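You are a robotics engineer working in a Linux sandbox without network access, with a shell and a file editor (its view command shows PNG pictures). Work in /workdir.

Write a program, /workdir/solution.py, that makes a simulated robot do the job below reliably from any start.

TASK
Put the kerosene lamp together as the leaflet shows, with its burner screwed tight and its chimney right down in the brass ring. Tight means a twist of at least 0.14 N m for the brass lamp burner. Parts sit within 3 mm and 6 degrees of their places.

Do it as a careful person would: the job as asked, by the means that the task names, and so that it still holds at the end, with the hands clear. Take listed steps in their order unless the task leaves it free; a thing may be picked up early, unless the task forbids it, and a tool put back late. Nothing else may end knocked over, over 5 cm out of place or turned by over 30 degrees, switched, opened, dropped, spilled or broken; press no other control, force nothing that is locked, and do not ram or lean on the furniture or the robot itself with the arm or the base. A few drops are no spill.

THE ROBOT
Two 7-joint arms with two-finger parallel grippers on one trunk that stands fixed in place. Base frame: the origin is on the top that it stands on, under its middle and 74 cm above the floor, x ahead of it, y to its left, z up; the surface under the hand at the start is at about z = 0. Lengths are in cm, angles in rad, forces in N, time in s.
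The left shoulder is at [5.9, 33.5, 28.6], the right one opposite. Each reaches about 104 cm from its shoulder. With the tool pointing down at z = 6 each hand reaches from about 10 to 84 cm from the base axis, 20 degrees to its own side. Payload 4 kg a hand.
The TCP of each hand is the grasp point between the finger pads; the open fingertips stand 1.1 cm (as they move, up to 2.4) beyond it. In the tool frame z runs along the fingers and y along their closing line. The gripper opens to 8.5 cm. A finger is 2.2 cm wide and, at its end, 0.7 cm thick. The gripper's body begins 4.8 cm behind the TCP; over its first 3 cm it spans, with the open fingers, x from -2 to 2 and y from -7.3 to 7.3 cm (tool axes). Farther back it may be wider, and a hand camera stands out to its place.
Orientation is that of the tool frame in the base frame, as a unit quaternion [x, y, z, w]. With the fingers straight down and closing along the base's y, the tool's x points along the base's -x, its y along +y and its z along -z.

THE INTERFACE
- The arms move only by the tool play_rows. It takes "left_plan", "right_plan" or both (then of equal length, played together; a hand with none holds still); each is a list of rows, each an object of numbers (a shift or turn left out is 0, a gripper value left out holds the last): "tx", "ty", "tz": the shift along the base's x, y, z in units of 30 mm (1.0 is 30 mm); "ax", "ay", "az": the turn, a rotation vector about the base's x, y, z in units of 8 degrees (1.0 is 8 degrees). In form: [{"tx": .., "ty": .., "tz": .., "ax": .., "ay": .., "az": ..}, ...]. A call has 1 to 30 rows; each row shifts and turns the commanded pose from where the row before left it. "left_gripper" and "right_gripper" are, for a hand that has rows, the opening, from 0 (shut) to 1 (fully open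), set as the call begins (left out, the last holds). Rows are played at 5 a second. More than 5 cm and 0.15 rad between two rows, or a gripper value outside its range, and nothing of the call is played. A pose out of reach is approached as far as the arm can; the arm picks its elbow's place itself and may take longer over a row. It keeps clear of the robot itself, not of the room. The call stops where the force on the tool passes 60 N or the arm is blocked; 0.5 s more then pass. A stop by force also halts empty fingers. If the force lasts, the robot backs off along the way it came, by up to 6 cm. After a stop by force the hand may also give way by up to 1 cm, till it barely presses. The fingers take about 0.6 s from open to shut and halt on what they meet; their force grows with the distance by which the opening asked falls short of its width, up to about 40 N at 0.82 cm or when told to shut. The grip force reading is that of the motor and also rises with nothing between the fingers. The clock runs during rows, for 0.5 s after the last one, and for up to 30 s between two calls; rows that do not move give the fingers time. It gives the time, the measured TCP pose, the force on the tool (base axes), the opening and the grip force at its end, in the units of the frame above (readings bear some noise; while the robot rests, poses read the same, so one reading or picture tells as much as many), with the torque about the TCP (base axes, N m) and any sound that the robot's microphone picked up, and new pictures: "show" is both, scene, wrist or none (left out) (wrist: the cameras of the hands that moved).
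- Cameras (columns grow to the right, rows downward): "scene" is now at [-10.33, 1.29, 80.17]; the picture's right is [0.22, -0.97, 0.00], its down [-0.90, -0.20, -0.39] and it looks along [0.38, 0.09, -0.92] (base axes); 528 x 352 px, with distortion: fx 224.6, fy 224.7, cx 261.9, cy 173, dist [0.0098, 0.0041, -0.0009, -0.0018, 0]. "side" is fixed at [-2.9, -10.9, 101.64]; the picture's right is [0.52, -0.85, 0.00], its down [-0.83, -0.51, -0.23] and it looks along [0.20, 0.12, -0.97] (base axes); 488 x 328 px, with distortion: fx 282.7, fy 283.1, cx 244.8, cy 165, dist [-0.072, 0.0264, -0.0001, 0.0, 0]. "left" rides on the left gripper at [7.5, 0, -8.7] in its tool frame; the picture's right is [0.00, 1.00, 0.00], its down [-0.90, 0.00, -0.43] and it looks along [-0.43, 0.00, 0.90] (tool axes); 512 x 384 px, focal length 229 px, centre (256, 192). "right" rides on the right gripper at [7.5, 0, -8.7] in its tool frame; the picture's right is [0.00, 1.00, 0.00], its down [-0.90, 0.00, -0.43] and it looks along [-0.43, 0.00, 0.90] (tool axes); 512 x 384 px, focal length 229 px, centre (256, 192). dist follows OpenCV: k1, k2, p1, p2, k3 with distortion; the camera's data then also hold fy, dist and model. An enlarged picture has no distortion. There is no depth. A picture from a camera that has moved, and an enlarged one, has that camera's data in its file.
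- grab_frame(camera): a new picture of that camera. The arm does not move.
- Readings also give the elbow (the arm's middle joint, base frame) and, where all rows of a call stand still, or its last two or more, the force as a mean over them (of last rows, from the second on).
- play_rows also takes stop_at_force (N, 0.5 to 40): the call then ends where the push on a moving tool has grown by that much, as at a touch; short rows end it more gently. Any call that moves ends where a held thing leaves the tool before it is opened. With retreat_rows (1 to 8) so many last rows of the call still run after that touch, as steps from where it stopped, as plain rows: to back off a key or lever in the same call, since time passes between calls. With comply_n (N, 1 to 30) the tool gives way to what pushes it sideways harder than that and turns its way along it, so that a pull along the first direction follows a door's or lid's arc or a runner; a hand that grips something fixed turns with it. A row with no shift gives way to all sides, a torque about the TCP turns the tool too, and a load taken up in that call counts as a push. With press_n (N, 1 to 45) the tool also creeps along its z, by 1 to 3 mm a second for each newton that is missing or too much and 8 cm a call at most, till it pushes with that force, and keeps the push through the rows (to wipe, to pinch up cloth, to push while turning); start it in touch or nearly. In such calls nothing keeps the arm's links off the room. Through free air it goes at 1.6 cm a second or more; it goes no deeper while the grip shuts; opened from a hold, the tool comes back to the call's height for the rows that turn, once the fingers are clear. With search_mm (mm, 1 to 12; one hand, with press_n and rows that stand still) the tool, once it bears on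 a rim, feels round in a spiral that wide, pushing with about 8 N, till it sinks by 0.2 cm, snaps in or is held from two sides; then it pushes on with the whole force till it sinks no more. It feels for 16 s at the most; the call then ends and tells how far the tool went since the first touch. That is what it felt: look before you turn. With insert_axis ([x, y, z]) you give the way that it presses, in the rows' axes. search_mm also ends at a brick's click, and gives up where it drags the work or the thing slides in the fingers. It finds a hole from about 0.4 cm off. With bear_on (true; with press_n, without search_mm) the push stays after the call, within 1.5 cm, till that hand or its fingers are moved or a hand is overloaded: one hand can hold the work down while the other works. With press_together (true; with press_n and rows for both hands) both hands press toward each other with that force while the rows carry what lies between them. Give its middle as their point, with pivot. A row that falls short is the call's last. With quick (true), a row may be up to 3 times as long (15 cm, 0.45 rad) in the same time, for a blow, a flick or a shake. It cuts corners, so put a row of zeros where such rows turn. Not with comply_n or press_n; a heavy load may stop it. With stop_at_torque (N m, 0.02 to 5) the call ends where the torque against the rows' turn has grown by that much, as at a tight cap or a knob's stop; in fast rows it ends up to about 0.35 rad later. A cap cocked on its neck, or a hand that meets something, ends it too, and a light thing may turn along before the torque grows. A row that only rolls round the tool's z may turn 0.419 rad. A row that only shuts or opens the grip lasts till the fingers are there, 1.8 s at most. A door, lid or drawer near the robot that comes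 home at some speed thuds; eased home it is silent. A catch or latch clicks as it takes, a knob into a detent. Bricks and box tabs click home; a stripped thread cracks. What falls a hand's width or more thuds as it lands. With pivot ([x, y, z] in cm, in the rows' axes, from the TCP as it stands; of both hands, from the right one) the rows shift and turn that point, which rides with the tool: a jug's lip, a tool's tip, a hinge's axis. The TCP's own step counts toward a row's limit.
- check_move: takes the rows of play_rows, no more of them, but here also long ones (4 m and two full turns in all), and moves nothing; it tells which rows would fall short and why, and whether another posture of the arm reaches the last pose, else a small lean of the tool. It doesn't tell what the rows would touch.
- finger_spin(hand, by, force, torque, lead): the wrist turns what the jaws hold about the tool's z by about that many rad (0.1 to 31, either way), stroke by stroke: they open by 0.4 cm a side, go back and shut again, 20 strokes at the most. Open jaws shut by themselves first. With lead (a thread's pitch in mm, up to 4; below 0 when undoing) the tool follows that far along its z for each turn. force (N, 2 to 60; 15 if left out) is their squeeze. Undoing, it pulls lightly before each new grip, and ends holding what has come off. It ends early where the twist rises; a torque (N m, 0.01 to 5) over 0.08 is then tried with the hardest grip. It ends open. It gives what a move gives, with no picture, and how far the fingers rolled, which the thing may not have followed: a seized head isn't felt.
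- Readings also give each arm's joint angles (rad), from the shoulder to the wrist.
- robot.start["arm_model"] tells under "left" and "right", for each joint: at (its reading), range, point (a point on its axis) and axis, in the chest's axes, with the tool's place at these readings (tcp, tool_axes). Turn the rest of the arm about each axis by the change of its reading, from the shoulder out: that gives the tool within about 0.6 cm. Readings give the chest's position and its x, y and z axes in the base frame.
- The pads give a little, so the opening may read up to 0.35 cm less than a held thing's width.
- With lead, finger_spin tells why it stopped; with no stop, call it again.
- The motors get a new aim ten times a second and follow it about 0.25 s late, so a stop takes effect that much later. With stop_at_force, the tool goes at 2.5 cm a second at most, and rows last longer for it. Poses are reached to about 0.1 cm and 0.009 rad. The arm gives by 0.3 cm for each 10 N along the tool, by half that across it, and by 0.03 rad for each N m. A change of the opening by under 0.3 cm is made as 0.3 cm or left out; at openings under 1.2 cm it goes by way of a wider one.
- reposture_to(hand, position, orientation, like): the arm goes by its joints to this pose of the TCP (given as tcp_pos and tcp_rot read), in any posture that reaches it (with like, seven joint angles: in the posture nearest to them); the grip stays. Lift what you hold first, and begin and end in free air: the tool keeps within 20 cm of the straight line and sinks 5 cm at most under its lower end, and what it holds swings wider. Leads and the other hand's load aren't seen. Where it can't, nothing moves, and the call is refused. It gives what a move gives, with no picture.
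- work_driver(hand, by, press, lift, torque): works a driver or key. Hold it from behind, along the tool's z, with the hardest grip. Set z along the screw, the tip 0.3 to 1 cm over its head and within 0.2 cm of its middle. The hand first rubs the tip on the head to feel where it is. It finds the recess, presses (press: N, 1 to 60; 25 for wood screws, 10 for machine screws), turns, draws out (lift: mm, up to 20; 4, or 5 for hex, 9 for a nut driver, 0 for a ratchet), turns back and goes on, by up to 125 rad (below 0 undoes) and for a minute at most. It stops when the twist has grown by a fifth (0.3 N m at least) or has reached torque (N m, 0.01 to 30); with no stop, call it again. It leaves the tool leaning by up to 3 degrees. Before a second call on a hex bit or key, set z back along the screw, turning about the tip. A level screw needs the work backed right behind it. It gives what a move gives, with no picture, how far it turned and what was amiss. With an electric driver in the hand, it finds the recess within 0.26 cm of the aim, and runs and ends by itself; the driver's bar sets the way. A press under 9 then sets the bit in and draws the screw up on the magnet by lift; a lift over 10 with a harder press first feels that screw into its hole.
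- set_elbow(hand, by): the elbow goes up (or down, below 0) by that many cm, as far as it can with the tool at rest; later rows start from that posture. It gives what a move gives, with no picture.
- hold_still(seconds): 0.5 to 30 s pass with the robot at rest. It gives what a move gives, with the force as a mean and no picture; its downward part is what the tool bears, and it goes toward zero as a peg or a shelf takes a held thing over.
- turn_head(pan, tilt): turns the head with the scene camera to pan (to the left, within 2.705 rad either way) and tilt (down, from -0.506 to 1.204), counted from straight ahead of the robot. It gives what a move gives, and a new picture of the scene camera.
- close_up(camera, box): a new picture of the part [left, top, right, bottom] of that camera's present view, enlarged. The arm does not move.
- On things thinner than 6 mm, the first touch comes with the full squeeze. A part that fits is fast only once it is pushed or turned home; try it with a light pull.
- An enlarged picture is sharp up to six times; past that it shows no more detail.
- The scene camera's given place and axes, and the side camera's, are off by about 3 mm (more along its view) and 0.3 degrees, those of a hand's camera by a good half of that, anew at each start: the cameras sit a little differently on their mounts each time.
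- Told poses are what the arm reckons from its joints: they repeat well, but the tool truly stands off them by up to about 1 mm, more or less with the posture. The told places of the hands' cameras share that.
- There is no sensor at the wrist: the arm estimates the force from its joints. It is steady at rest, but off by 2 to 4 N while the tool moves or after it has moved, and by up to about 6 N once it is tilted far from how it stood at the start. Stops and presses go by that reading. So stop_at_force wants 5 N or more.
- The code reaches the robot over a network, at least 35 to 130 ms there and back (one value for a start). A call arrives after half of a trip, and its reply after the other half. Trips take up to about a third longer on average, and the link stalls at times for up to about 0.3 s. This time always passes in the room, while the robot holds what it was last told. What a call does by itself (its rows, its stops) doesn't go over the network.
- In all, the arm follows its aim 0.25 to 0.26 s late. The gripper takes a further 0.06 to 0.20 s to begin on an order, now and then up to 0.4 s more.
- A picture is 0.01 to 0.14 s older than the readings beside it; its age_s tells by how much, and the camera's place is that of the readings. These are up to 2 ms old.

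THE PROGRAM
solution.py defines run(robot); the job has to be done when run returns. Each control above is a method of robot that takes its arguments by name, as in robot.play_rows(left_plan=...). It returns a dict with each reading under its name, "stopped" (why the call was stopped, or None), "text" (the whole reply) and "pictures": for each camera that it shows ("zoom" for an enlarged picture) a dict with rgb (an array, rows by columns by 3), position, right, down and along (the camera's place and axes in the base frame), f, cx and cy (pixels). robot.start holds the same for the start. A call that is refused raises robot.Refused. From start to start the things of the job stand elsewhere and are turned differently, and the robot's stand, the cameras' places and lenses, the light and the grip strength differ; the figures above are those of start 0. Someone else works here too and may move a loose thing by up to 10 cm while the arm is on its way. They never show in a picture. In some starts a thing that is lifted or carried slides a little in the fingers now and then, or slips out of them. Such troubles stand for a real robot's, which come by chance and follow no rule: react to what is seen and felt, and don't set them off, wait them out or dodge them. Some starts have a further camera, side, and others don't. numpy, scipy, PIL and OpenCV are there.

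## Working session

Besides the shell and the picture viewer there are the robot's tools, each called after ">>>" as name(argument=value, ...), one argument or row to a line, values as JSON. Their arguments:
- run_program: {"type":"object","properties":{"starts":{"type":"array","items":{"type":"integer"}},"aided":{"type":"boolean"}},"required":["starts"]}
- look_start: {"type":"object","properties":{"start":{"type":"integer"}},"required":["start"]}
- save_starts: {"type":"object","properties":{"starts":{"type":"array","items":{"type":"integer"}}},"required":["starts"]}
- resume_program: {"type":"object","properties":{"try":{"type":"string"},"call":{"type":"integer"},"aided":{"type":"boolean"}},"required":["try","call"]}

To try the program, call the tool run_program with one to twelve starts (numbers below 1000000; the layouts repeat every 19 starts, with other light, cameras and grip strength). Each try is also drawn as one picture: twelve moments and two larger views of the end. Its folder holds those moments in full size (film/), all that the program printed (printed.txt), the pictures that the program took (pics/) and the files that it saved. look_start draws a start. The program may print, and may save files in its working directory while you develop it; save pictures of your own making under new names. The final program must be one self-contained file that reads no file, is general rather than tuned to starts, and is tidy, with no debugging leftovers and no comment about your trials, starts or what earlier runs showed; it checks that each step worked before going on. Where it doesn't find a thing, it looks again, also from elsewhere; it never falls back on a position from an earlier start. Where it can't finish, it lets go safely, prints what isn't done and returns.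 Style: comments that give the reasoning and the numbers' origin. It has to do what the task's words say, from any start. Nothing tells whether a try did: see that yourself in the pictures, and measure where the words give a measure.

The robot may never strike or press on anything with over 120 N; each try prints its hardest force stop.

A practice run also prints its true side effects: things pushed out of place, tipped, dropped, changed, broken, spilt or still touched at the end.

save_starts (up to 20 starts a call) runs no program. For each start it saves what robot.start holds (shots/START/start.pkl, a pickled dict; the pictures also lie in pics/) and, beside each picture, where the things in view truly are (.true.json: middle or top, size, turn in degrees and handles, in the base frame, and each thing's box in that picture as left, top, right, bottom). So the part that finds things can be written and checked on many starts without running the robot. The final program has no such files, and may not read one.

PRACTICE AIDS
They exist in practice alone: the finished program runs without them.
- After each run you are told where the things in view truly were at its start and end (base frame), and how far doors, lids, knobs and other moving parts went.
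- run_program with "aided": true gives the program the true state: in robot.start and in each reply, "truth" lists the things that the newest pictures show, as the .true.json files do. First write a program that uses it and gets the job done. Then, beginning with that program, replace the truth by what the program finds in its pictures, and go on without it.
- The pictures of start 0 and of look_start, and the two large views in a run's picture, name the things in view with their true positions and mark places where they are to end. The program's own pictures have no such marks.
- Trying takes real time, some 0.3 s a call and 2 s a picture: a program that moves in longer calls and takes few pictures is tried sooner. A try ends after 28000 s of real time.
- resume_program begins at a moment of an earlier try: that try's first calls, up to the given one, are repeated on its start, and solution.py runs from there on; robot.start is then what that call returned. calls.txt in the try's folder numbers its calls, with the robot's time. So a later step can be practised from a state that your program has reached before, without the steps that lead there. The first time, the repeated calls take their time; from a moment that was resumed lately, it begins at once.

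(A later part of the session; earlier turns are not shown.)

View /workdir/tmp/a.png

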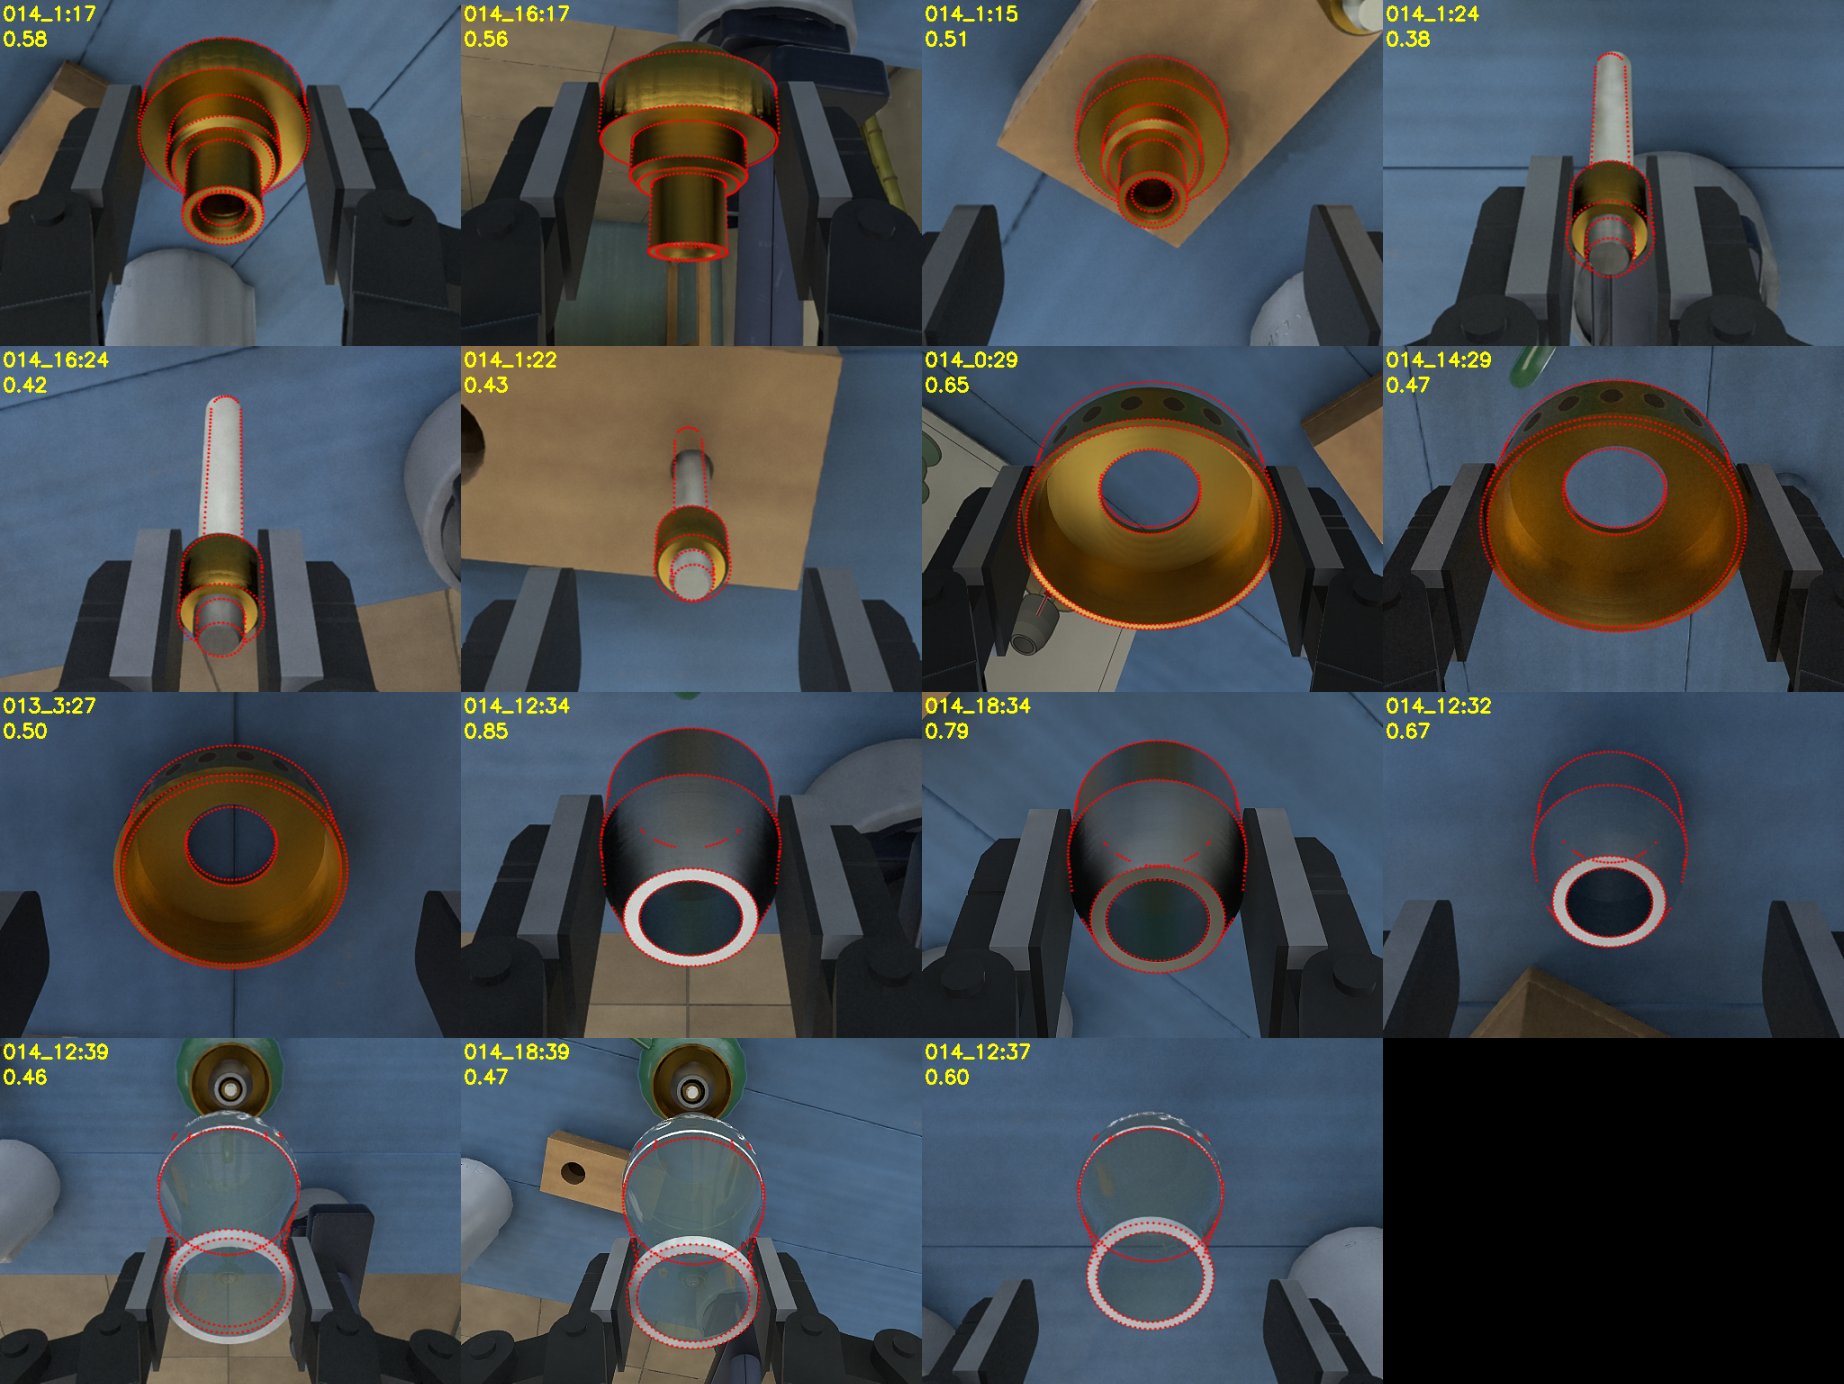

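```bash
cd /workdir; ls; ls dev tmp; wc -l dev/*; cat dev/p1_model.py
```

```text
dev
pics
runs
shots
solution.py
start0
tmp
dev:
base.py
e1.py
e2.py
e3.py
e4.py
e5.py
e6.py
fake_eyes.py
hooks.py
mk.sh
p1_model.py
p2_body.py
p3a_fit.py
p4_job.py
profiles.py
s0.py
t.py

tmp:
a.png
b.png
calls.py
data.py
mont.py
offplan.py
top.py
vis.py
   95 dev/base.py
   24 dev/e1.py
   24 dev/e2.py
   23 dev/e3.py
   19 dev/e4.py
   19 dev/e5.py
   18 dev/e6.py
   74 dev/fake_eyes.py
   16 dev/hooks.py
    2 dev/mk.sh
  254 dev/p1_model.py
  200 dev/p2_body.py
  166 dev/p3a_fit.py
  269 dev/p4_job.py
    7 dev/profiles.py
    2 dev/s0.py
   12 dev/t.py
 1224 total
"""Put the kerosene lamp together: burner, wick, ring, dome and chimney, in the leaflet's order.

Lengths are in cm, angles in rad, forces in N, and places in the robot's base frame.
"""
from dataclasses import dataclass

import cv2
import numpy as np
from scipy import ndimage
from scipy.spatial.transform import Rotation, Slerp

UP = np.array([0.0, 0.0, 1.0])
HANDS = ("left", "right")


class Trouble(Exception):
    """A step did not work; the message says what was seen or felt."""


def other(hand):
    return HANDS[1 - HANDS.index(hand)]


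def unit(v):
    return v / np.maximum(np.linalg.norm(v, axis=-1, keepdims=True), 1e-9)


def turn(axis, angle):
    """Rotation matrices about one axis, for one angle or an array of them."""
    angle = np.asarray(angle, float)
    vectors = angle.reshape(-1, 1) * np.asarray(axis, float)
    return Rotation.from_rotvec(vectors).as_matrix().reshape(angle.shape + (3, 3))


def turn_between(a, b):
    """The rotation vector that takes orientation a to b."""
    return Rotation.from_matrix(b @ a.T).as_rotvec()


def righting(axis):
    """The shortest rotation that makes this axis upright."""
    normal = np.cross(axis, UP)
    return turn(unit(normal), np.arctan2(np.linalg.norm(normal), axis[2]))


def tool_axes(yaw, lean=0.0):
    """Fingers down, the camera looking along the heading yaw, the fingers leant that way.

    The lean is about the closing line, so the pads stay upright and hold a round part squarely.
    """
    return turn(UP, yaw) @ turn([0, -1, 0], lean) @ np.diag([-1.0, 1.0, -1.0])


def heading(axes):
    """The yaw of a tool, read from its closing line."""
    return np.arctan2(-axes[0, 1], axes[1, 1])


def wrap(angle):
    return (angle + np.pi) % (2 * np.pi) - np.pi


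def fingertip(gap):
    """How far the fingertips stand beyond the TCP: 1.1 cm open, 2.4 cm shut, on a 5.7 cm link."""
    return np.sqrt(5.715 ** 2 - (gap / 2 - 0.6) ** 2) - 3.283


# ---------------------------------------------------------------- the parts

@dataclass(eq=False)
class Part:
    """A turned part. Its sizes are measured in enlarged side views and with the jaws."""
    name: str
    height: float
    radius: float            # at its widest
    rest: float = 0.0        # height of its foot where it stands at first
    seat: float = 0.0        # height of its foot on the lamp
    catch: float = 0.0       # this far over its seat it is already captive, and may be let go
    drop: float = -0.1       # how far over its seat the hand takes it
    width: float = 0.0       # across the band where it is gripped
    tips: float = 0.0        # height of the fingertips over its foot
    opening: float = 0.0     # of the jaws on their way down
    max_lean: float = 0.55   # of the tool, when it sets the part on the lamp


BASE = Part("base", 8.2, 4.8)
BURNER = Part("burner", 4.1, 1.9, rest=2.3, seat=8.15, catch=0.25, width=3.8, tips=0.9, opening=6.0)
WICK = Part("wick", 7.6, 0.7, rest=0.6, seat=5.8, catch=2.0, width=1.38, tips=5.9, opening=3.6)
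RING = Part("ring", 1.9, 2.9, seat=9.4, catch=0.85, width=5.75, tips=0.35, opening=8.0, max_lean=0.45)
# The dome is held on its straight skirt, and let go before the fingers get into the ring.
DOME = Part("dome", 3.2, 1.6, seat=9.7, catch=0.7, drop=0.4, width=3.15, tips=1.25, opening=5.4, max_lean=0.18)
CHIMNEY = Part("chimney", 14.0, 3.45, seat=9.7, catch=0.8, width=3.85, tips=11.9, opening=6.6, max_lean=0.45)
ORDER = (BURNER, WICK, RING, DOME, CHIMNEY)

BURNER_HOME = 7.5            # the burner's foot when its knurl bears on the neck
PITCH = 0.2                  # of its thread
CARRY = 15.5                 # clears the tallest loose thing, wherever someone may put it
FINGERS = 6                  # so many of an arm's spheres are fingers, which may come down to the table
MAX_ROLL = 2.75              # 0.3 short of the wrist's stop, as the elbow may be off its top
LEAFLET = (21.0, 9.65, 26.5)  # half width, half depth and height of the leaning board


def grip_pose(part, foot, axes):
    """The TCP that puts the fingertips on the part's grip band."""
    along = axes[..., 2]
    # A leaning pad dips by a corner, up to half its 2.2 cm width times the sine of the lean.
    dip = 0.8 * np.abs(axes[..., 2, 0])
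    return foot + UP * (part.tips + dip)[..., None] - along * fingertip(part.width)


# ---------------------------------------------------------------- the arms

class Arm:
    """Shoulder, elbow and wrist as ball, hinge and ball; true to 2 mm, enough to plan with."""

    def __init__(self, start, hand):
        model = start["arm_model"][hand]
        points, axes = np.array(model["point"]), unit(np.array(model["axis"]))
        tcp = np.array(model["tcp"])
        for i in range(6, -1, -1):  # undo each joint's reading: the arm then points straight up
            back = turn(axes[i], -model["at"][i])
            points[i + 1:] = (points[i + 1:] - points[i]) @ back.T + points[i]
            axes[i + 1:] = axes[i + 1:] @ back.T
            tcp = back @ (tcp - points[i]) + points[i]
        self.sign = np.sign(axes[range(7), [2, 1, 2, 1, 2, 1, 2]])
        self.shoulder = np.append(points[0, :2], points[1, 2]) + start["chest position"]
        self.links = np.diff([points[1, 2], points[3, 2], points[5, 2], tcp[2]])
        self.limits = np.array(model["range"])
        self.side = np.sign(self.shoulder[1])

    def forward(self, joints):
        """Elbow, wrist, TCP and tool axes for joint angles."""
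        angles = joints * self.sign
        axes, place, places = np.eye(3), self.shoulder, []
        for i in range(7):
            axes = axes @ turn([0, i % 2, 1 - i % 2], angles[..., i])
            if i % 2:
                place = place + axes[..., 2] * self.links[i // 2]
                places.append(place)
        return (*places, axes @ np.diag([-1.0, -1.0, 1.0]))

    def posture(self, tcp, axes):
        """Joint angles with the elbow on top, and their least room to a limit (below 0: no reach)."""
        upper, fore, hand = self.links
        reach = tcp - hand * axes[..., 2] - self.shoulder
        span = np.linalg.norm(reach, axis=-1)
        elbow = np.arccos(np.clip((span ** 2 - upper ** 2 - fore ** 2) / (2 * upper * fore), -1, 1))
        swing = np.arctan2(reach[..., 1], reach[..., 0])
        lift = np.arccos(reach[..., 2] / span) - np.arctan2(fore * np.sin(elbow), upper + fore * np.cos(elbow))
        forearm = turn(UP, swing) @ turn([0, 1, 0], lift + elbow)
        rest = np.swapaxes(forearm, -1, -2) @ axes @ np.diag([-1.0, -1.0, 1.0])
        twist = np.arctan2(rest[..., 1, 2], rest[..., 0, 2])
        bend = np.arccos(np.clip(rest[..., 2, 2], -1, 1))
        roll = np.arctan2(rest[..., 2, 1], -rest[..., 2, 0])
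        joints = np.stack([swing, lift, 0 * lift, elbow, twist, bend, roll], -1) * self.sign
        room = np.minimum(joints - self.limits[:, 0], self.limits[:, 1] - joints)
        # Keep off a stretched elbow and a straight or folded-over wrist, where small moves need
        # wide swings. The roll's own limit is left to the caller.
        return joints, np.min([room[..., :6].min(-1), elbow - 0.4, bend - 0.15, 1.5 - np.abs(twist)], axis=0)

    def spheres(self, joints, gap):
        """Centres and radii of spheres that cover fingers, gripper, camera, wrist and forearm."""
        elbow, wrist, tcp, axes = self.forward(joints)
        tip, y = fingertip(gap), gap / 2
        pairs = [(0, y + 0.5, tip - 0.9, 1.15), (0, y + 0.8, tip - 2.4, 1.3), (0, y + 1.3, tip - 4.3, 1.6),
                 (0, min(y + 2.4, 5.3), -4.3, 2.1), (0, 5.1, -6.8, 2.5), (0, 2.0, -7.3, 2.9),
                 (0, 2.6, -10.5, 3.6), (7.7, 1.0, -10.0, 2.9)]
        local = np.array([(x, s * y, z, r) for x, y, z, r in pairs for s in (-1, 1)]
                         + [(5.0, 0, -13.0, 3.0)] + [(0, 0, z, 5.0) for z in (-14.5, -19, -23.5, -28)])
        on_hand = tcp[..., None, :] + local[:, :3] @ np.swapaxes(axes, -1, -2)
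        on_arm = wrist[..., None, :] + np.linspace(0, 1, 6)[:, None] * (elbow - wrist)[..., None, :]
        return np.concatenate([on_hand, on_arm], -2), np.append(local[:, 3], [6.0] * 6)


# ---------------------------------------------------------------- room to move

def to_cylinder(points, place, radius, top):
    beside = np.linalg.norm(points[..., :2] - place[:2], axis=-1) - radius
    above = points[..., 2] - top
    return np.hypot(np.maximum(beside, 0), np.maximum(above, 0)) + np.minimum(np.maximum(beside, above), 0)


def to_rod(points, a, b, radius):
    a, line = np.asarray(a, float), np.subtract(b, a)
    share = np.clip((points - a) @ line / (line @ line), 0, 1)
    return np.linalg.norm(points - a - share[..., None] * line, axis=-1) - radius


def to_leaflet(points, leaflet):
    """Distance to the wedge under the board; leaflet is its middle and the heading it leans to."""
    half, depth, height = LEAFLET
    back, across, z = np.moveaxis((points - [leaflet[0], leaflet[1], 0]) @ turn(UP, leaflet[2]), -1, 0)
    face = (2 * depth * z - height * (back + depth)) / np.hypot(2 * depth, height)
    beyond = np.max([face, z - height, back - depth, -back - depth], axis=0)
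    beside = np.abs(across) - half
    return np.hypot(np.maximum(beyond, 0), np.maximum(beside, 0)) + np.minimum(np.maximum(beyond, beside), 0)


class World:
    """What is known of the table and the things on it."""

    def __init__(self, arms):
        self.arms = arms
        self.table = None        # outline of the top
        self.leaflet = None
        self.holder = {}         # burner and wick -> the place of their holes in the holder
        self.foot = {}           # part -> the middle of its foot
        self.fitted = []         # the parts that are on the lamp

    def lamp_top(self):
        """Height of the highest thing on the lamp's axis."""
        return max([BASE.height] + [self.seat(p) + p.height for p in self.fitted])

    def seat(self, part):
        return BURNER_HOME if part is BURNER and WICK in self.fitted else part.seat

    def over_table(self, place):
        """How far a place lies inside the table's edge."""
        return cv2.pointPolygonTest(self.table, (float(place[0]), float(place[1])), True)

    def distance(self, points, skip=()):
        """Distance from points to the nearest thing, leaving out the parts in skip."""
        # The head's stand: a foot with a bracket, and a pole that leans back to the head.
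        near = [to_cylinder(points, np.array([-1.0, 0.0]), 6.5, 10.0),
                to_rod(points, (-3, 0, 8), (-12, 0, 72), 3.5), to_rod(points, (-14, 0, 80), (-12, 0, 80), 10.0)]
        near += [to_cylinder(points, arm.shoulder, 5.8, arm.shoulder[2] + 6) for arm in self.arms.values()]
        if self.leaflet is not None:
            near.append(to_leaflet(points, self.leaflet))
        for part, foot in self.foot.items():
            if part not in skip and part not in self.fitted:
                near.append(to_cylinder(points, foot, part.radius, foot[2] + part.height))
        if not any(part in skip for part in self.holder):
            # The holder is 12 by 6 by 3 cm, so its corners are 4.3 cm from a hole.
            near += [to_cylinder(points, hole, 4.3, 3.0) for hole in self.holder.values()]
        if BASE in self.foot and BASE not in skip:
            # The handle reaches 8.2 cm from the axis, and may point any way.
            near.append(to_cylinder(points, self.foot[BASE], 8.2, 6.6))
            near += [to_cylinder(points, self.foot[BASE], p.radius, self.seat(p) + p.height) for p in self.fitted]
        return np.min(near, axis=0)

    def clearance(self, hand, joints, gap, skip=()):
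        centres, radii = self.arms[hand].spheres(joints, gap)
        # The other arm can be swung aside, all but its upper arm, which stays about upright.
        column = to_cylinder(centres, self.arms[other(hand)].shoulder, 6.5, 75.0)
        free = np.minimum(self.distance(centres, skip), column) - radii
        return np.minimum(free.min(-1), 2 * (centres[..., 2] - radii)[..., FINGERS:].min(-1))

    def rate(self, hand, tcp, axes, gap, skip=()):
        """A cost for tool poses: low with room all round and at the joints, infinite if barred."""
        joints, room = self.arms[hand].posture(tcp, axes)
        room = np.minimum(room, MAX_ROLL - np.abs(joints[..., 6]))
        free = self.clearance(hand, joints, gap, skip)
        cost = np.clip(1 - room / 0.3, 0, 1) ** 2 + 3 * np.clip(1 - free / 4.0, 0, 2) ** 2
        return np.where((room > 0.03) & (free > 0.2), cost, np.inf)
```

```bash
cd /workdir; cat dev/p2_body.py
```

```text
# ---------------------------------------------------------------- moving

STILL = (np.zeros(3), np.zeros(3))


def eased(leg):
    """Poses along leg(s), s from 0 to 1, that start and end gently and keep to the rows' limits."""
    tcp, axes = leg(np.linspace(0, 1, 21))
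    shift = np.linalg.norm(np.diff(tcp, axis=0), axis=1).max() * 20
    angle = Rotation.from_matrix(axes[1:] @ np.swapaxes(axes[:-1], 1, 2)).magnitude().max() * 20
    if shift < 0.01 and angle < 0.001:
        return []
    # Mid-way the easing runs at 1.5 times its mean pace; a row may be 5 cm and 0.15 rad at most.
    s = np.linspace(0, 1, int(np.ceil(1.5 * max(shift / 4.2, angle / 0.135))) + 2)[1:]
    return list(zip(*leg(s * s * (3 - 2 * s))))


def straight(tcp, axes, new_tcp, new_axes):
    """A leg along a straight line, with the shortest turn."""
    turning = Slerp([0, 1], Rotation.from_matrix([axes, new_axes]))
    return lambda s: (tcp + np.outer(s, new_tcp - tcp), turning(s).as_matrix())


class Body:
    """The robot's controls and its latest readings."""

    def __init__(self, robot, world):
        self.robot, self.world = robot, world
        self.now = dict(robot.start)

    def call(self, control, **arguments):
        reply = getattr(self.robot, control)(**arguments)
        self.now.update(reply)
        return reply

    def pose(self, hand):
        return np.array(self.now[hand + "_tcp_pos"]), Rotation.from_quat(self.now[hand + "_tcp_rot"]).as_matrix()

    def gap(self, hand):
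        return self.now[hand + "_finger_gap"]

    def joints(self, hand):
        return np.array(self.now[hand + "_joint angles"])

    def play(self, hand, steps, opening=None, **options):
        """Play steps of (shift, rotation vector); returns why they were stopped, or None."""
        if opening is not None:
            options[hand + "_gripper"] = float(opening / 8.5)
        rows = [dict(zip(("tx", "ty", "tz", "ax", "ay", "az"), map(float, [*shift / 3, *spin / np.radians(8)])))
                for shift, spin in steps]
        for first in range(0, len(rows), 30):
            stopped = self.call("play_rows", **{hand + "_plan": rows[first:first + 30]}, **options)["stopped"]
            if stopped:
                return stopped
        return None

    def follow(self, hand, poses, **options):
        """Go through the poses from where the tool is read to be, which also takes up its sag."""
        poses = [self.pose(hand)] + poses
        return self.play(hand, [(b[0] - a[0], turn_between(a[1], b[1])) for a, b in zip(poses, poses[1:])], **options)

    def run(self, hand, legs, opening=None):
        """Follow legs through free air, and make sure of arriving."""
        poses = [pose for leg in legs for pose in eased(leg)]
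        if not poses:
            return
        stopped = self.follow(hand, poses, opening=opening)
        tcp, axes = self.pose(hand)
        short = np.linalg.norm(poses[-1][0] - tcp) + 10 * np.linalg.norm(turn_between(axes, poses[-1][1]))
        if stopped or short > 1.5:
            raise Trouble(f"the {hand} hand stopped on its way: {stopped or 'out of reach'}")

    def move(self, hand, *places, axes=None):
        """Go in straight lines through these places."""
        poses = [self.pose(hand)]
        poses += [(place, poses[0][1] if axes is None else axes) for place in places]
        self.run(hand, [straight(*a, *b) for a, b in zip(poses, poses[1:])])

    def rise(self, hand, height):
        tcp = self.pose(hand)[0]
        if tcp[2] < height - 0.2:
            self.move(hand, np.append(tcp[:2], height))

    def feel(self, hand, shift, pace=0.3):
        """Shift the tool by pace cm a row until it touches something; tells whether it did."""
        count = int(np.ceil(np.linalg.norm(shift) / pace))
        # The force reading is off by up to 4 N in motion, so 7 N is the least that is sure.
        stopped = self.play(hand, [(shift / count, np.zeros(3))] * count, stop_at_force=7)
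        if stopped and "left the tool" in stopped:
            raise Trouble(stopped)
        return bool(stopped)

    def jaws(self, hand, opening):
        """Set the opening in cm, and wait for the fingers."""
        self.play(hand, [STILL], opening)

    def arc(self, hand, tcp, axes, new_tcp, new_axes, bulge):
        """A leg round the shoulder that turns the way the wrist's stop allows."""
        arm = self.world.arms[hand]
        out = np.array([tcp, new_tcp])[:, :2] - arm.shoulder[:2]
        radius, bearing = np.linalg.norm(out, axis=1), np.arctan2(out[:, 1], out[:, 0])
        swing = bearing[1] - bearing[0]
        roll = (arm.posture(new_tcp, new_axes)[0][6] - self.joints(hand)[6]) * arm.sign[6]
        yaw = heading(axes), heading(new_axes)
        spin = swing - roll + wrap(yaw[1] - yaw[0] - swing + roll)
        leaning = Slerp([0, 1], Rotation.from_matrix([turn(UP, -yaw[0]) @ axes, turn(UP, -yaw[1]) @ new_axes]))

        def leg(s):
            r = np.interp(s, [0, 1], radius) + bulge * np.sin(np.pi * s)
            way = bearing[0] + s * swing
            places = np.c_[arm.shoulder[0] + r * np.cos(way), arm.shoulder[1] + r * np.sin(way),
                           np.interp(s, [0, 1], [tcp[2], new_tcp[2]])]
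            return places, turn(UP, yaw[0] + s * spin) @ leaning(s).as_matrix()
        return leg

    def whole_arm(self, hand, joints):
        """Spheres that cover an arm from its shoulder on."""
        arm = self.world.arms[hand]
        centres, radii = arm.spheres(joints, 8.5)
        upper = arm.shoulder + np.linspace(0, 1, 6)[:, None] * (centres[..., -1:, :] - arm.shoulder)
        return np.concatenate([centres, upper], -2), np.append(radii, [6.0] * 6)

    def between_arms(self, hand, joints, other_joints):
        """The least distance between this arm, in any of these postures, and the other one."""
        centres, radii = self.whole_arm(hand, joints)
        others, other_radii = self.whole_arm(other(hand), other_joints)
        apart = np.linalg.norm(centres[..., None, :] - others, axis=-1) - radii[:, None] - other_radii
        return apart.min()

    def route(self, hand, tcp, axes, load=None):
        """The lowest and most direct legs to a pose that leave room; load is a part that is held."""
        arm, (start, start_axes) = self.world.arms[hand], self.pose(hand)
        skip, found = (load,) if load else (), []
        for height, bulge in [(h, b) for h in (0, 26, 34, 42, 48) for b in (0, 7, -7, 14, -14)]:
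            first, last = [np.append(p[:2], max(p[2], height)) for p in (start, tcp)]
            legs = (straight(start, start_axes, first, start_axes),
                    self.arc(hand, first, start_axes, last, axes, bulge), straight(last, axes, tcp, axes))
            places, turns = map(np.concatenate, zip(*[way(np.linspace(0, 1, n)) for way, n in zip(legs, (6, 30, 6))]))
            joints, room = arm.posture(places, turns)
            free = self.world.clearance(hand, joints, self.gap(hand), skip)
            if load:
                hanging = places[:, None] - np.outer(np.linspace(0, load.tips + 2.5, 5), UP)
                free = np.minimum(free, self.world.distance(hanging, skip).min(1) - load.radius + 2.5)
            # Neither end can be changed, so they set what is asked of the way between them.
            lack = min(4.0, free[0], free[-1]) - free.min() + 50 * (min(0.03, room[0]) - min(0.03, room.min()))
            found.append((max(lack, 0.3) + 0.01 * (height + 1.5 * abs(bulge)), free.min(), legs, joints))
            if found[-1][0] <= 0.3:
                break
        _, free, legs, joints = min(found, key=lambda way: way[0])
        if free < -0.5:
            raise Trouble(f"the {hand} hand has no free way")
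        return legs, joints

    def travel(self, hand, tcp, axes, load=None, opening=None, ask_room=True):
        """Go to a pose over the things, with the other arm out of the way."""
        legs, joints = self.route(hand, tcp, axes, load)
        if ask_room:
            self.make_room(hand, joints)
        self.run(hand, legs, opening)

    def parking(self, hand, bearing, radius=31.0):
        """A pose well over the leaflet, with the wrist at mid-roll and the camera on the outside."""
        place = self.world.arms[hand].shoulder + radius * np.array([np.cos(bearing), np.sin(bearing), 0])
        return np.append(place[:2], 42.0), tool_axes(bearing + np.pi)

    def park_choices(self, hand):
        """Parking poses that are safe, each with its joint angles."""
        for bearing in np.arange(-1.6, 1.61, 0.2):
            for radius in (27.0, 35.0, 45.0):
                pose = self.parking(hand, bearing, radius)
                joints = self.world.arms[hand].posture(*pose)[0]
                # Past the table's edge there may be a wall; the camera stands out by 10.6 cm.
                if self.world.over_table(pose[0]) > 8 and self.world.clearance(hand, joints, 8.5) > 3:
                    yield pose, joints

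    def park(self, hand):
        """Take an empty hand up in front of its shoulder."""
        pose, joints = min(self.park_choices(hand), key=lambda choice: abs(choice[1][0]) + abs(choice[1][1]))
        self.travel(hand, *pose)
        # The arm drifts from the planned posture as it works. Here the upper arm stands upright,
        # so it turns back on the spot.
        if abs(self.joints(hand)[2]) > 0.4:
            try:
                self.call("reposture_to", hand=hand, position=pose[0].tolist(), like=joints.tolist(),
                          orientation=Rotation.from_matrix(pose[1]).as_quat().tolist())
            except self.robot.Refused:
                pass  # the drifted posture will do

    def make_room(self, hand, joints):
        """Swing the other arm aside if this one would come near it in any of these postures."""
        idle = other(hand)
        present = self.between_arms(hand, joints, self.joints(idle))
        if present > 6:
            return
        choices = [(self.between_arms(hand, joints, parked), parked, pose) for pose, parked in self.park_choices(idle)]
        apart, _, pose = max(choices, key=lambda choice: min(choice[0], 14.0) - abs(choice[1][0]))
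        if apart > present + 1:
            self.travel(idle, *pose, ask_room=False)
```

```bash
cd /workdir; cat dev/p4_job.py
```

```text
# ---------------------------------------------------------------- the job

YAWS = np.linspace(-np.pi, np.pi, 24, endpoint=False)
LEANS = (0.0, 0.09, -0.09, 0.18, -0.18, 0.3, -0.3, 0.45, -0.45, 0.55, -0.55, -0.7, -0.85)
PRESS = 15.0                 # holds the lamp by friction on the table, up to about 0.3 N m
TWIST = 0.2                  # the 0.14 N m asked for, and a margin for the reading
FREE_THREAD = 18.2           # the thread has three turns; this much of it runs freely


def hover(tcp, axes, tips):
    """The TCP straight over this one with the fingertips at the given height."""
    return np.concatenate([tcp[..., :2], tips - 2.4 * axes[..., 2:, 2]], -1)


@dataclass
class Load:
    """A part in a hand."""
    hand: str
    part: Part
    foot: np.ndarray         # in the tool frame
    for_lamp: bool           # False if it has to be set down and gripped anew first


class Job:
    def __init__(self, robot):
        self.world = World({hand: Arm(robot.start, hand) for hand in HANDS})
        self.body = Body(robot, self.world)
        self.eyes = Eyes(self.body, self.world)
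        self.load = None
        self.tried = []          # (hand, axes) of the grips tried on the present part

    def over_lamp(self, part, axes, foot):
        """TCPs for a held part: to look at the lamp from, over the lamp, and on its seat."""
        lamp = self.world.foot[BASE]
        seat = lamp + UP * part.seat - axes @ foot
        above = seat + UP * (max(CARRY, self.world.lamp_top() + 2) - part.seat)
        # Stand back so that the lamp's top shows 17 degrees up the picture, clear of the load.
        camera, sight = above + axes @ CAMERA_MOUNT, axes @ unit(np.array([-0.15, 0.0, 1.0]))
        seen = camera + sight * ((part.seat + 1 - camera[..., 2]) / sight[..., 2])[..., None]
        return above + (lamp - seen) * [1, 1, 0], above, seat

    def best_place(self, hand, part, upright, foot):
        """The cost and the axes of the best heading for a tool that holds the part upright."""
        axes = turn(UP, YAWS) @ upright
        cost = sum(self.world.rate(hand, tcp, axes, part.opening, (part, BASE))
                   for tcp in self.over_lamp(part, axes, foot)) / 2 + 0.05 * np.abs(YAWS)
        return cost.min(), axes[cost.argmin()]

    def plan(self, part):
        """The hand and the tool axes that suit the part best, and whether they suit the lamp too."""
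        foot, choices = self.world.foot[part], []
        for hand in HANDS:
            arm = self.world.arms[hand]
            for lean in LEANS:
                axes = tool_axes(YAWS, lean)
                tcp = grip_pose(part, foot, axes)
                cost = self.world.rate(hand, tcp, axes, part.opening, (part,))
                cost += self.world.rate(hand, tcp + UP * max(CARRY - foot[2], 4), axes, part.opening, (part,))
                cost += 0.05 * np.abs(arm.posture(tcp, axes)[0][:, 6]) + 4 * abs(lean)
                cost += np.linalg.norm((foot - arm.shoulder)[:2]) / 100
                for old in (old for old_hand, old in self.tried if old_hand == hand):
                    cost += 0.5 + 2 * (Rotation.from_matrix(axes @ old.T).magnitude() < 0.6)
                best = cost.argmin()
                if np.isfinite(cost[best]) and abs(lean) <= part.max_lean:
                    place, _ = self.best_place(hand, part, axes[best], (foot - tcp[best]) @ axes[best])
                    choices.append((cost[best] + place, hand, axes[best], True))
                if part is not WICK:  # which can't stand by itself
                    choices.append((cost[best] + 5, hand, axes[best], False))
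        cost, *choice = min(choices, key=lambda choice: choice[0], default=[np.inf])
        if not np.isfinite(cost):
            raise Trouble(f"no hand can get at the {part.name}")
        return choice

    def pick(self, part):
        body, world = self.body, self.world
        hand, axes, for_lamp = self.plan(part)
        self.tried.append((hand, axes))
        foot = world.foot[part]
        top = foot[2] + part.height
        body.travel(hand, hover(grip_pose(part, foot, axes), axes, max(CARRY, top + 4)), axes, opening=part.opening)
        # Look on arriving and again from close by: the part may have been moved meanwhile.
        foot = self.eyes.standing(hand, part)
        body.move(hand, hover(grip_pose(part, foot, axes), axes, top + 0.8), axes=axes)
        foot = self.eyes.standing(hand, part)
        tcp = grip_pose(part, foot, axes)
        if np.linalg.norm((tcp - body.pose(hand)[0])[:2]) > 0.3:
            body.move(hand, np.append(tcp[:2], body.pose(hand)[0][2]), axes=axes)
        if body.feel(hand, tcp - body.pose(hand)[0], 0.5):
            raise Trouble(f"the fingers met something beside the {part.name}")
        body.jaws(hand, 0)
        tcp, axes = body.pose(hand)
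        self.load = Load(hand, part, (foot - tcp) @ axes, for_lamp)
        self.check_grip()
        body.move(hand, tcp + UP * max(CARRY - foot[2], 4))
        self.check_grip()

    def holding(self):
        return self.load is not None and abs(self.body.gap(self.load.hand) - self.load.part.width) < 0.5

    def check_grip(self):
        if not self.holding():
            raise Trouble(f"the jaws stand at {self.body.gap(self.load.hand):.1f} cm, not at the part's width")

    def measure_load(self):
        """See how the part sits in the fingers; returns the tool axes that make it upright."""
        self.check_grip()
        load = self.load
        tcp, axes = self.body.pose(load.hand)
        foot, axis = self.eyes.held(load.hand, load.part, tcp + axes @ load.foot)
        load.foot = (foot - tcp) @ axes
        return righting(axis) @ axes

    def release(self):
        load, self.load = self.load, None
        self.body.jaws(load.hand, load.part.opening)
        tcp, axes = self.body.pose(load.hand)
        self.world.foot[load.part] = tcp + axes @ load.foot
        top = self.world.foot[load.part][2] + load.part.height
        self.body.rise(load.hand, hover(tcp, axes, max(CARRY, top + 2))[2])

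    def set_aside(self):
        """Stand the load on a free spot of the table, where it can be gripped from straight above."""
        body, world, load = self.body, self.world, self.load
        shoulder = world.arms[load.hand].shoulder * [1, 1, 0]
        spots = [shoulder + radius * turn(UP, bearing)[:, 0]
                 for radius in (29, 34, 40, 46) for bearing in np.arange(-1.5, 1.51, 0.15)]
        axes, choices = turn(UP, YAWS) @ body.pose(load.hand)[1], []
        for spot in (spot for spot in spots if world.over_table(spot) > 10):
            free = world.distance(spot, (load.part,)) - load.part.radius
            cost = world.rate(load.hand, spot - axes @ load.foot, axes, load.part.opening, (load.part,))
            cost += 0.05 * np.abs(YAWS) + max(8 - free, 0) ** 2 + np.linalg.norm(spot - world.foot[BASE]) / 30
            choices.append((cost.min(), spot, axes[cost.argmin()]))
        _, spot, axes = min(choices, key=lambda choice: choice[0])
        body.travel(load.hand, spot + UP * CARRY - axes @ load.foot, axes, load.part)
        axes = self.measure_load()
        body.move(load.hand, spot + UP * 1.5 - axes @ load.foot, axes=axes)
        body.feel(load.hand, -2.0 * UP, 0.25)
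        self.release()

    def set_on_lamp(self):
        body, world, load = self.body, self.world, self.load
        hand, part = load.hand, load.part
        _, axes = self.best_place(hand, part, body.pose(hand)[1], load.foot)
        body.travel(hand, self.over_lamp(part, axes, load.foot)[0], axes, part)
        # One camera measures both lamp and load from one pose, so the error of its mount cancels.
        self.eyes.lamp(hand)
        axes = self.measure_load()
        _, above, seat = self.over_lamp(part, axes, load.foot)
        body.move(hand, above, seat + UP * (world.lamp_top() + 0.8 - part.seat), axes=axes)
        body.feel(hand, seat + UP * part.drop - body.pose(hand)[0], 0.3)
        high = body.pose(hand)[0][2] - seat[2]
        print(part.name, "set down", round(high, 2))
        if high > part.catch:
            raise Trouble(f"the {part.name} stops {high:.1f} cm over its seat")
        self.release()
        world.foot[part] = world.foot[BASE] + UP * part.seat
        world.fitted.append(part)
        self.eyes.seated(hand, part)

    def strokes(self):
        """The hand, first heading and angle of the longest free stroke round the lamp's axis."""
        yaws, choices = np.arange(-np.pi, np.pi + 3.8, 0.1), []
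        axes = tool_axes(yaws)
        tcp = grip_pose(BURNER, self.world.foot[BASE] + UP * BURNER_HOME, axes)
        for hand in HANDS:
            cost = self.world.rate(hand, tcp, axes, BURNER.opening, (BASE,))
            cost += 0.1 * self.world.arms[hand].posture(tcp, axes)[0][:, 6] ** 2
            for count in (38, 32, 24, 12):
                worst = np.lib.stride_tricks.sliding_window_view(cost, count).max(1)
                choices.append((worst.min() - 0.05 * count, hand, yaws[worst.argmin() + count - 1], 0.1 * (count - 1)))
        cost, hand, yaw, angle = min(choices)
        if not np.isfinite(cost):
            raise Trouble("no hand has room to turn the burner")
        return hand, yaw, angle

    def stroke(self, hand, angle, pace, press):
        """Grip the knurl, press, turn clockwise and let go; returns the angle and the twist held."""
        body, count = self.body, int(np.ceil(angle / pace))
        before = heading(body.pose(hand)[1])
        body.jaws(hand, 0)
        if abs(body.gap(hand) - BURNER.width) > 0.4:
            raise Trouble("the jaws don't find the burner's knurl")
        stopped = body.play(hand, [STILL] * 2 + [(np.zeros(3), -UP * angle / count)] * count, press_n=press)
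        held = body.now[hand + "_torque"][2]
        self.note(hand, stopped, angle)
        body.jaws(hand, 5.0)
        return (before - heading(body.pose(hand)[1]) + 0.5) % (2 * np.pi) - 0.5, held - body.now[hand + "_torque"][2]

    def screw(self):
        body, world = self.body, self.world
        hand, yaw, reach = self.strokes()
        axes = tool_axes(yaw)
        body.travel(hand, hover(world.foot[BASE], axes, CARRY), axes, opening=5.0)
        self.eyes.lamp(hand)
        tcp = grip_pose(BURNER, world.foot[BASE] + UP * BURNER.seat, axes)
        body.move(hand, tcp + UP * 3.6, axes=axes)
        if body.feel(hand, tcp - body.pose(hand)[0], 0.5):
            raise Trouble("the fingers met something beside the burner")
        turned, twist, press = 0.0, 0.0, PRESS
        while twist < TWIST:
            if turned > 26:
                raise Trouble("the burner turns and turns without getting tight")
            free = FREE_THREAD - turned
            angle, pace = (min(free, reach), 0.3) if free > 0.5 else (0.45, 0.06)
            # Turn back only as far as the stroke needs, and follow the thread down.
            here = body.pose(hand)
            back = max(angle - reach + (yaw - heading(here[1]) + 0.5) % (2 * np.pi) - 0.5, 0)
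            goal = tcp - UP * min(turned * PITCH / (2 * np.pi), BURNER.seat - BURNER_HOME)
            count = int(back / 0.35) + 1
            body.play(hand, [(goal - here[0], np.zeros(3))] + [(np.zeros(3), UP * back / count)] * count)
            angle, twist = self.stroke(hand, angle, pace, press)
            turned += angle
            print("      turned %.2f twist %.2f" % (turned, twist))
            if free > 0.5:
                twist = 0
            elif twist > 0.1:
                press += 3
        self.note(hand, "end", turned)
        body.rise(hand, CARRY + 2.4)
        world.foot[BURNER][2] = BURNER_HOME
        self.eyes.lamp(hand)

    def fit(self, part):
        self.tried = []
        for attempt in range(7):
            try:
                if self.load is None:
                    self.pick(part)
                if self.load.for_lamp:
                    return self.set_on_lamp()
                self.set_aside()
                self.tried = []
            except Trouble as trouble:
                print(f"{part.name}: {trouble}")
                self.recover(part)
        raise Trouble(f"the {part.name} is not on the lamp")

    def recover(self, part):
        if self.load and not self.holding():
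            self.body.jaws(self.load.hand, part.opening)
            self.load = None
        for hand in HANDS:
            self.body.rise(hand, 28)
        self.eyes.survey(self.load)

    def do(self):
        for hand in HANDS:
            self.body.rise(hand, 42)
        self.eyes.room()
        for hand in sorted(HANDS, key=lambda hand: abs(self.body.pose(hand)[0][1])):
            self.body.park(hand)
        self.eyes.survey()
        for part in ORDER:
            self.fit(part)
            if part is BURNER:
                self.screw()
            for hand in HANDS:
                if abs(self.body.joints(hand)[2]) > 1.0 or part is CHIMNEY:
                    self.body.park(hand)


def run(robot):
    job = Job(robot)
    try:
        job.do()
    except Trouble as trouble:
        print("Not done:", trouble)
```

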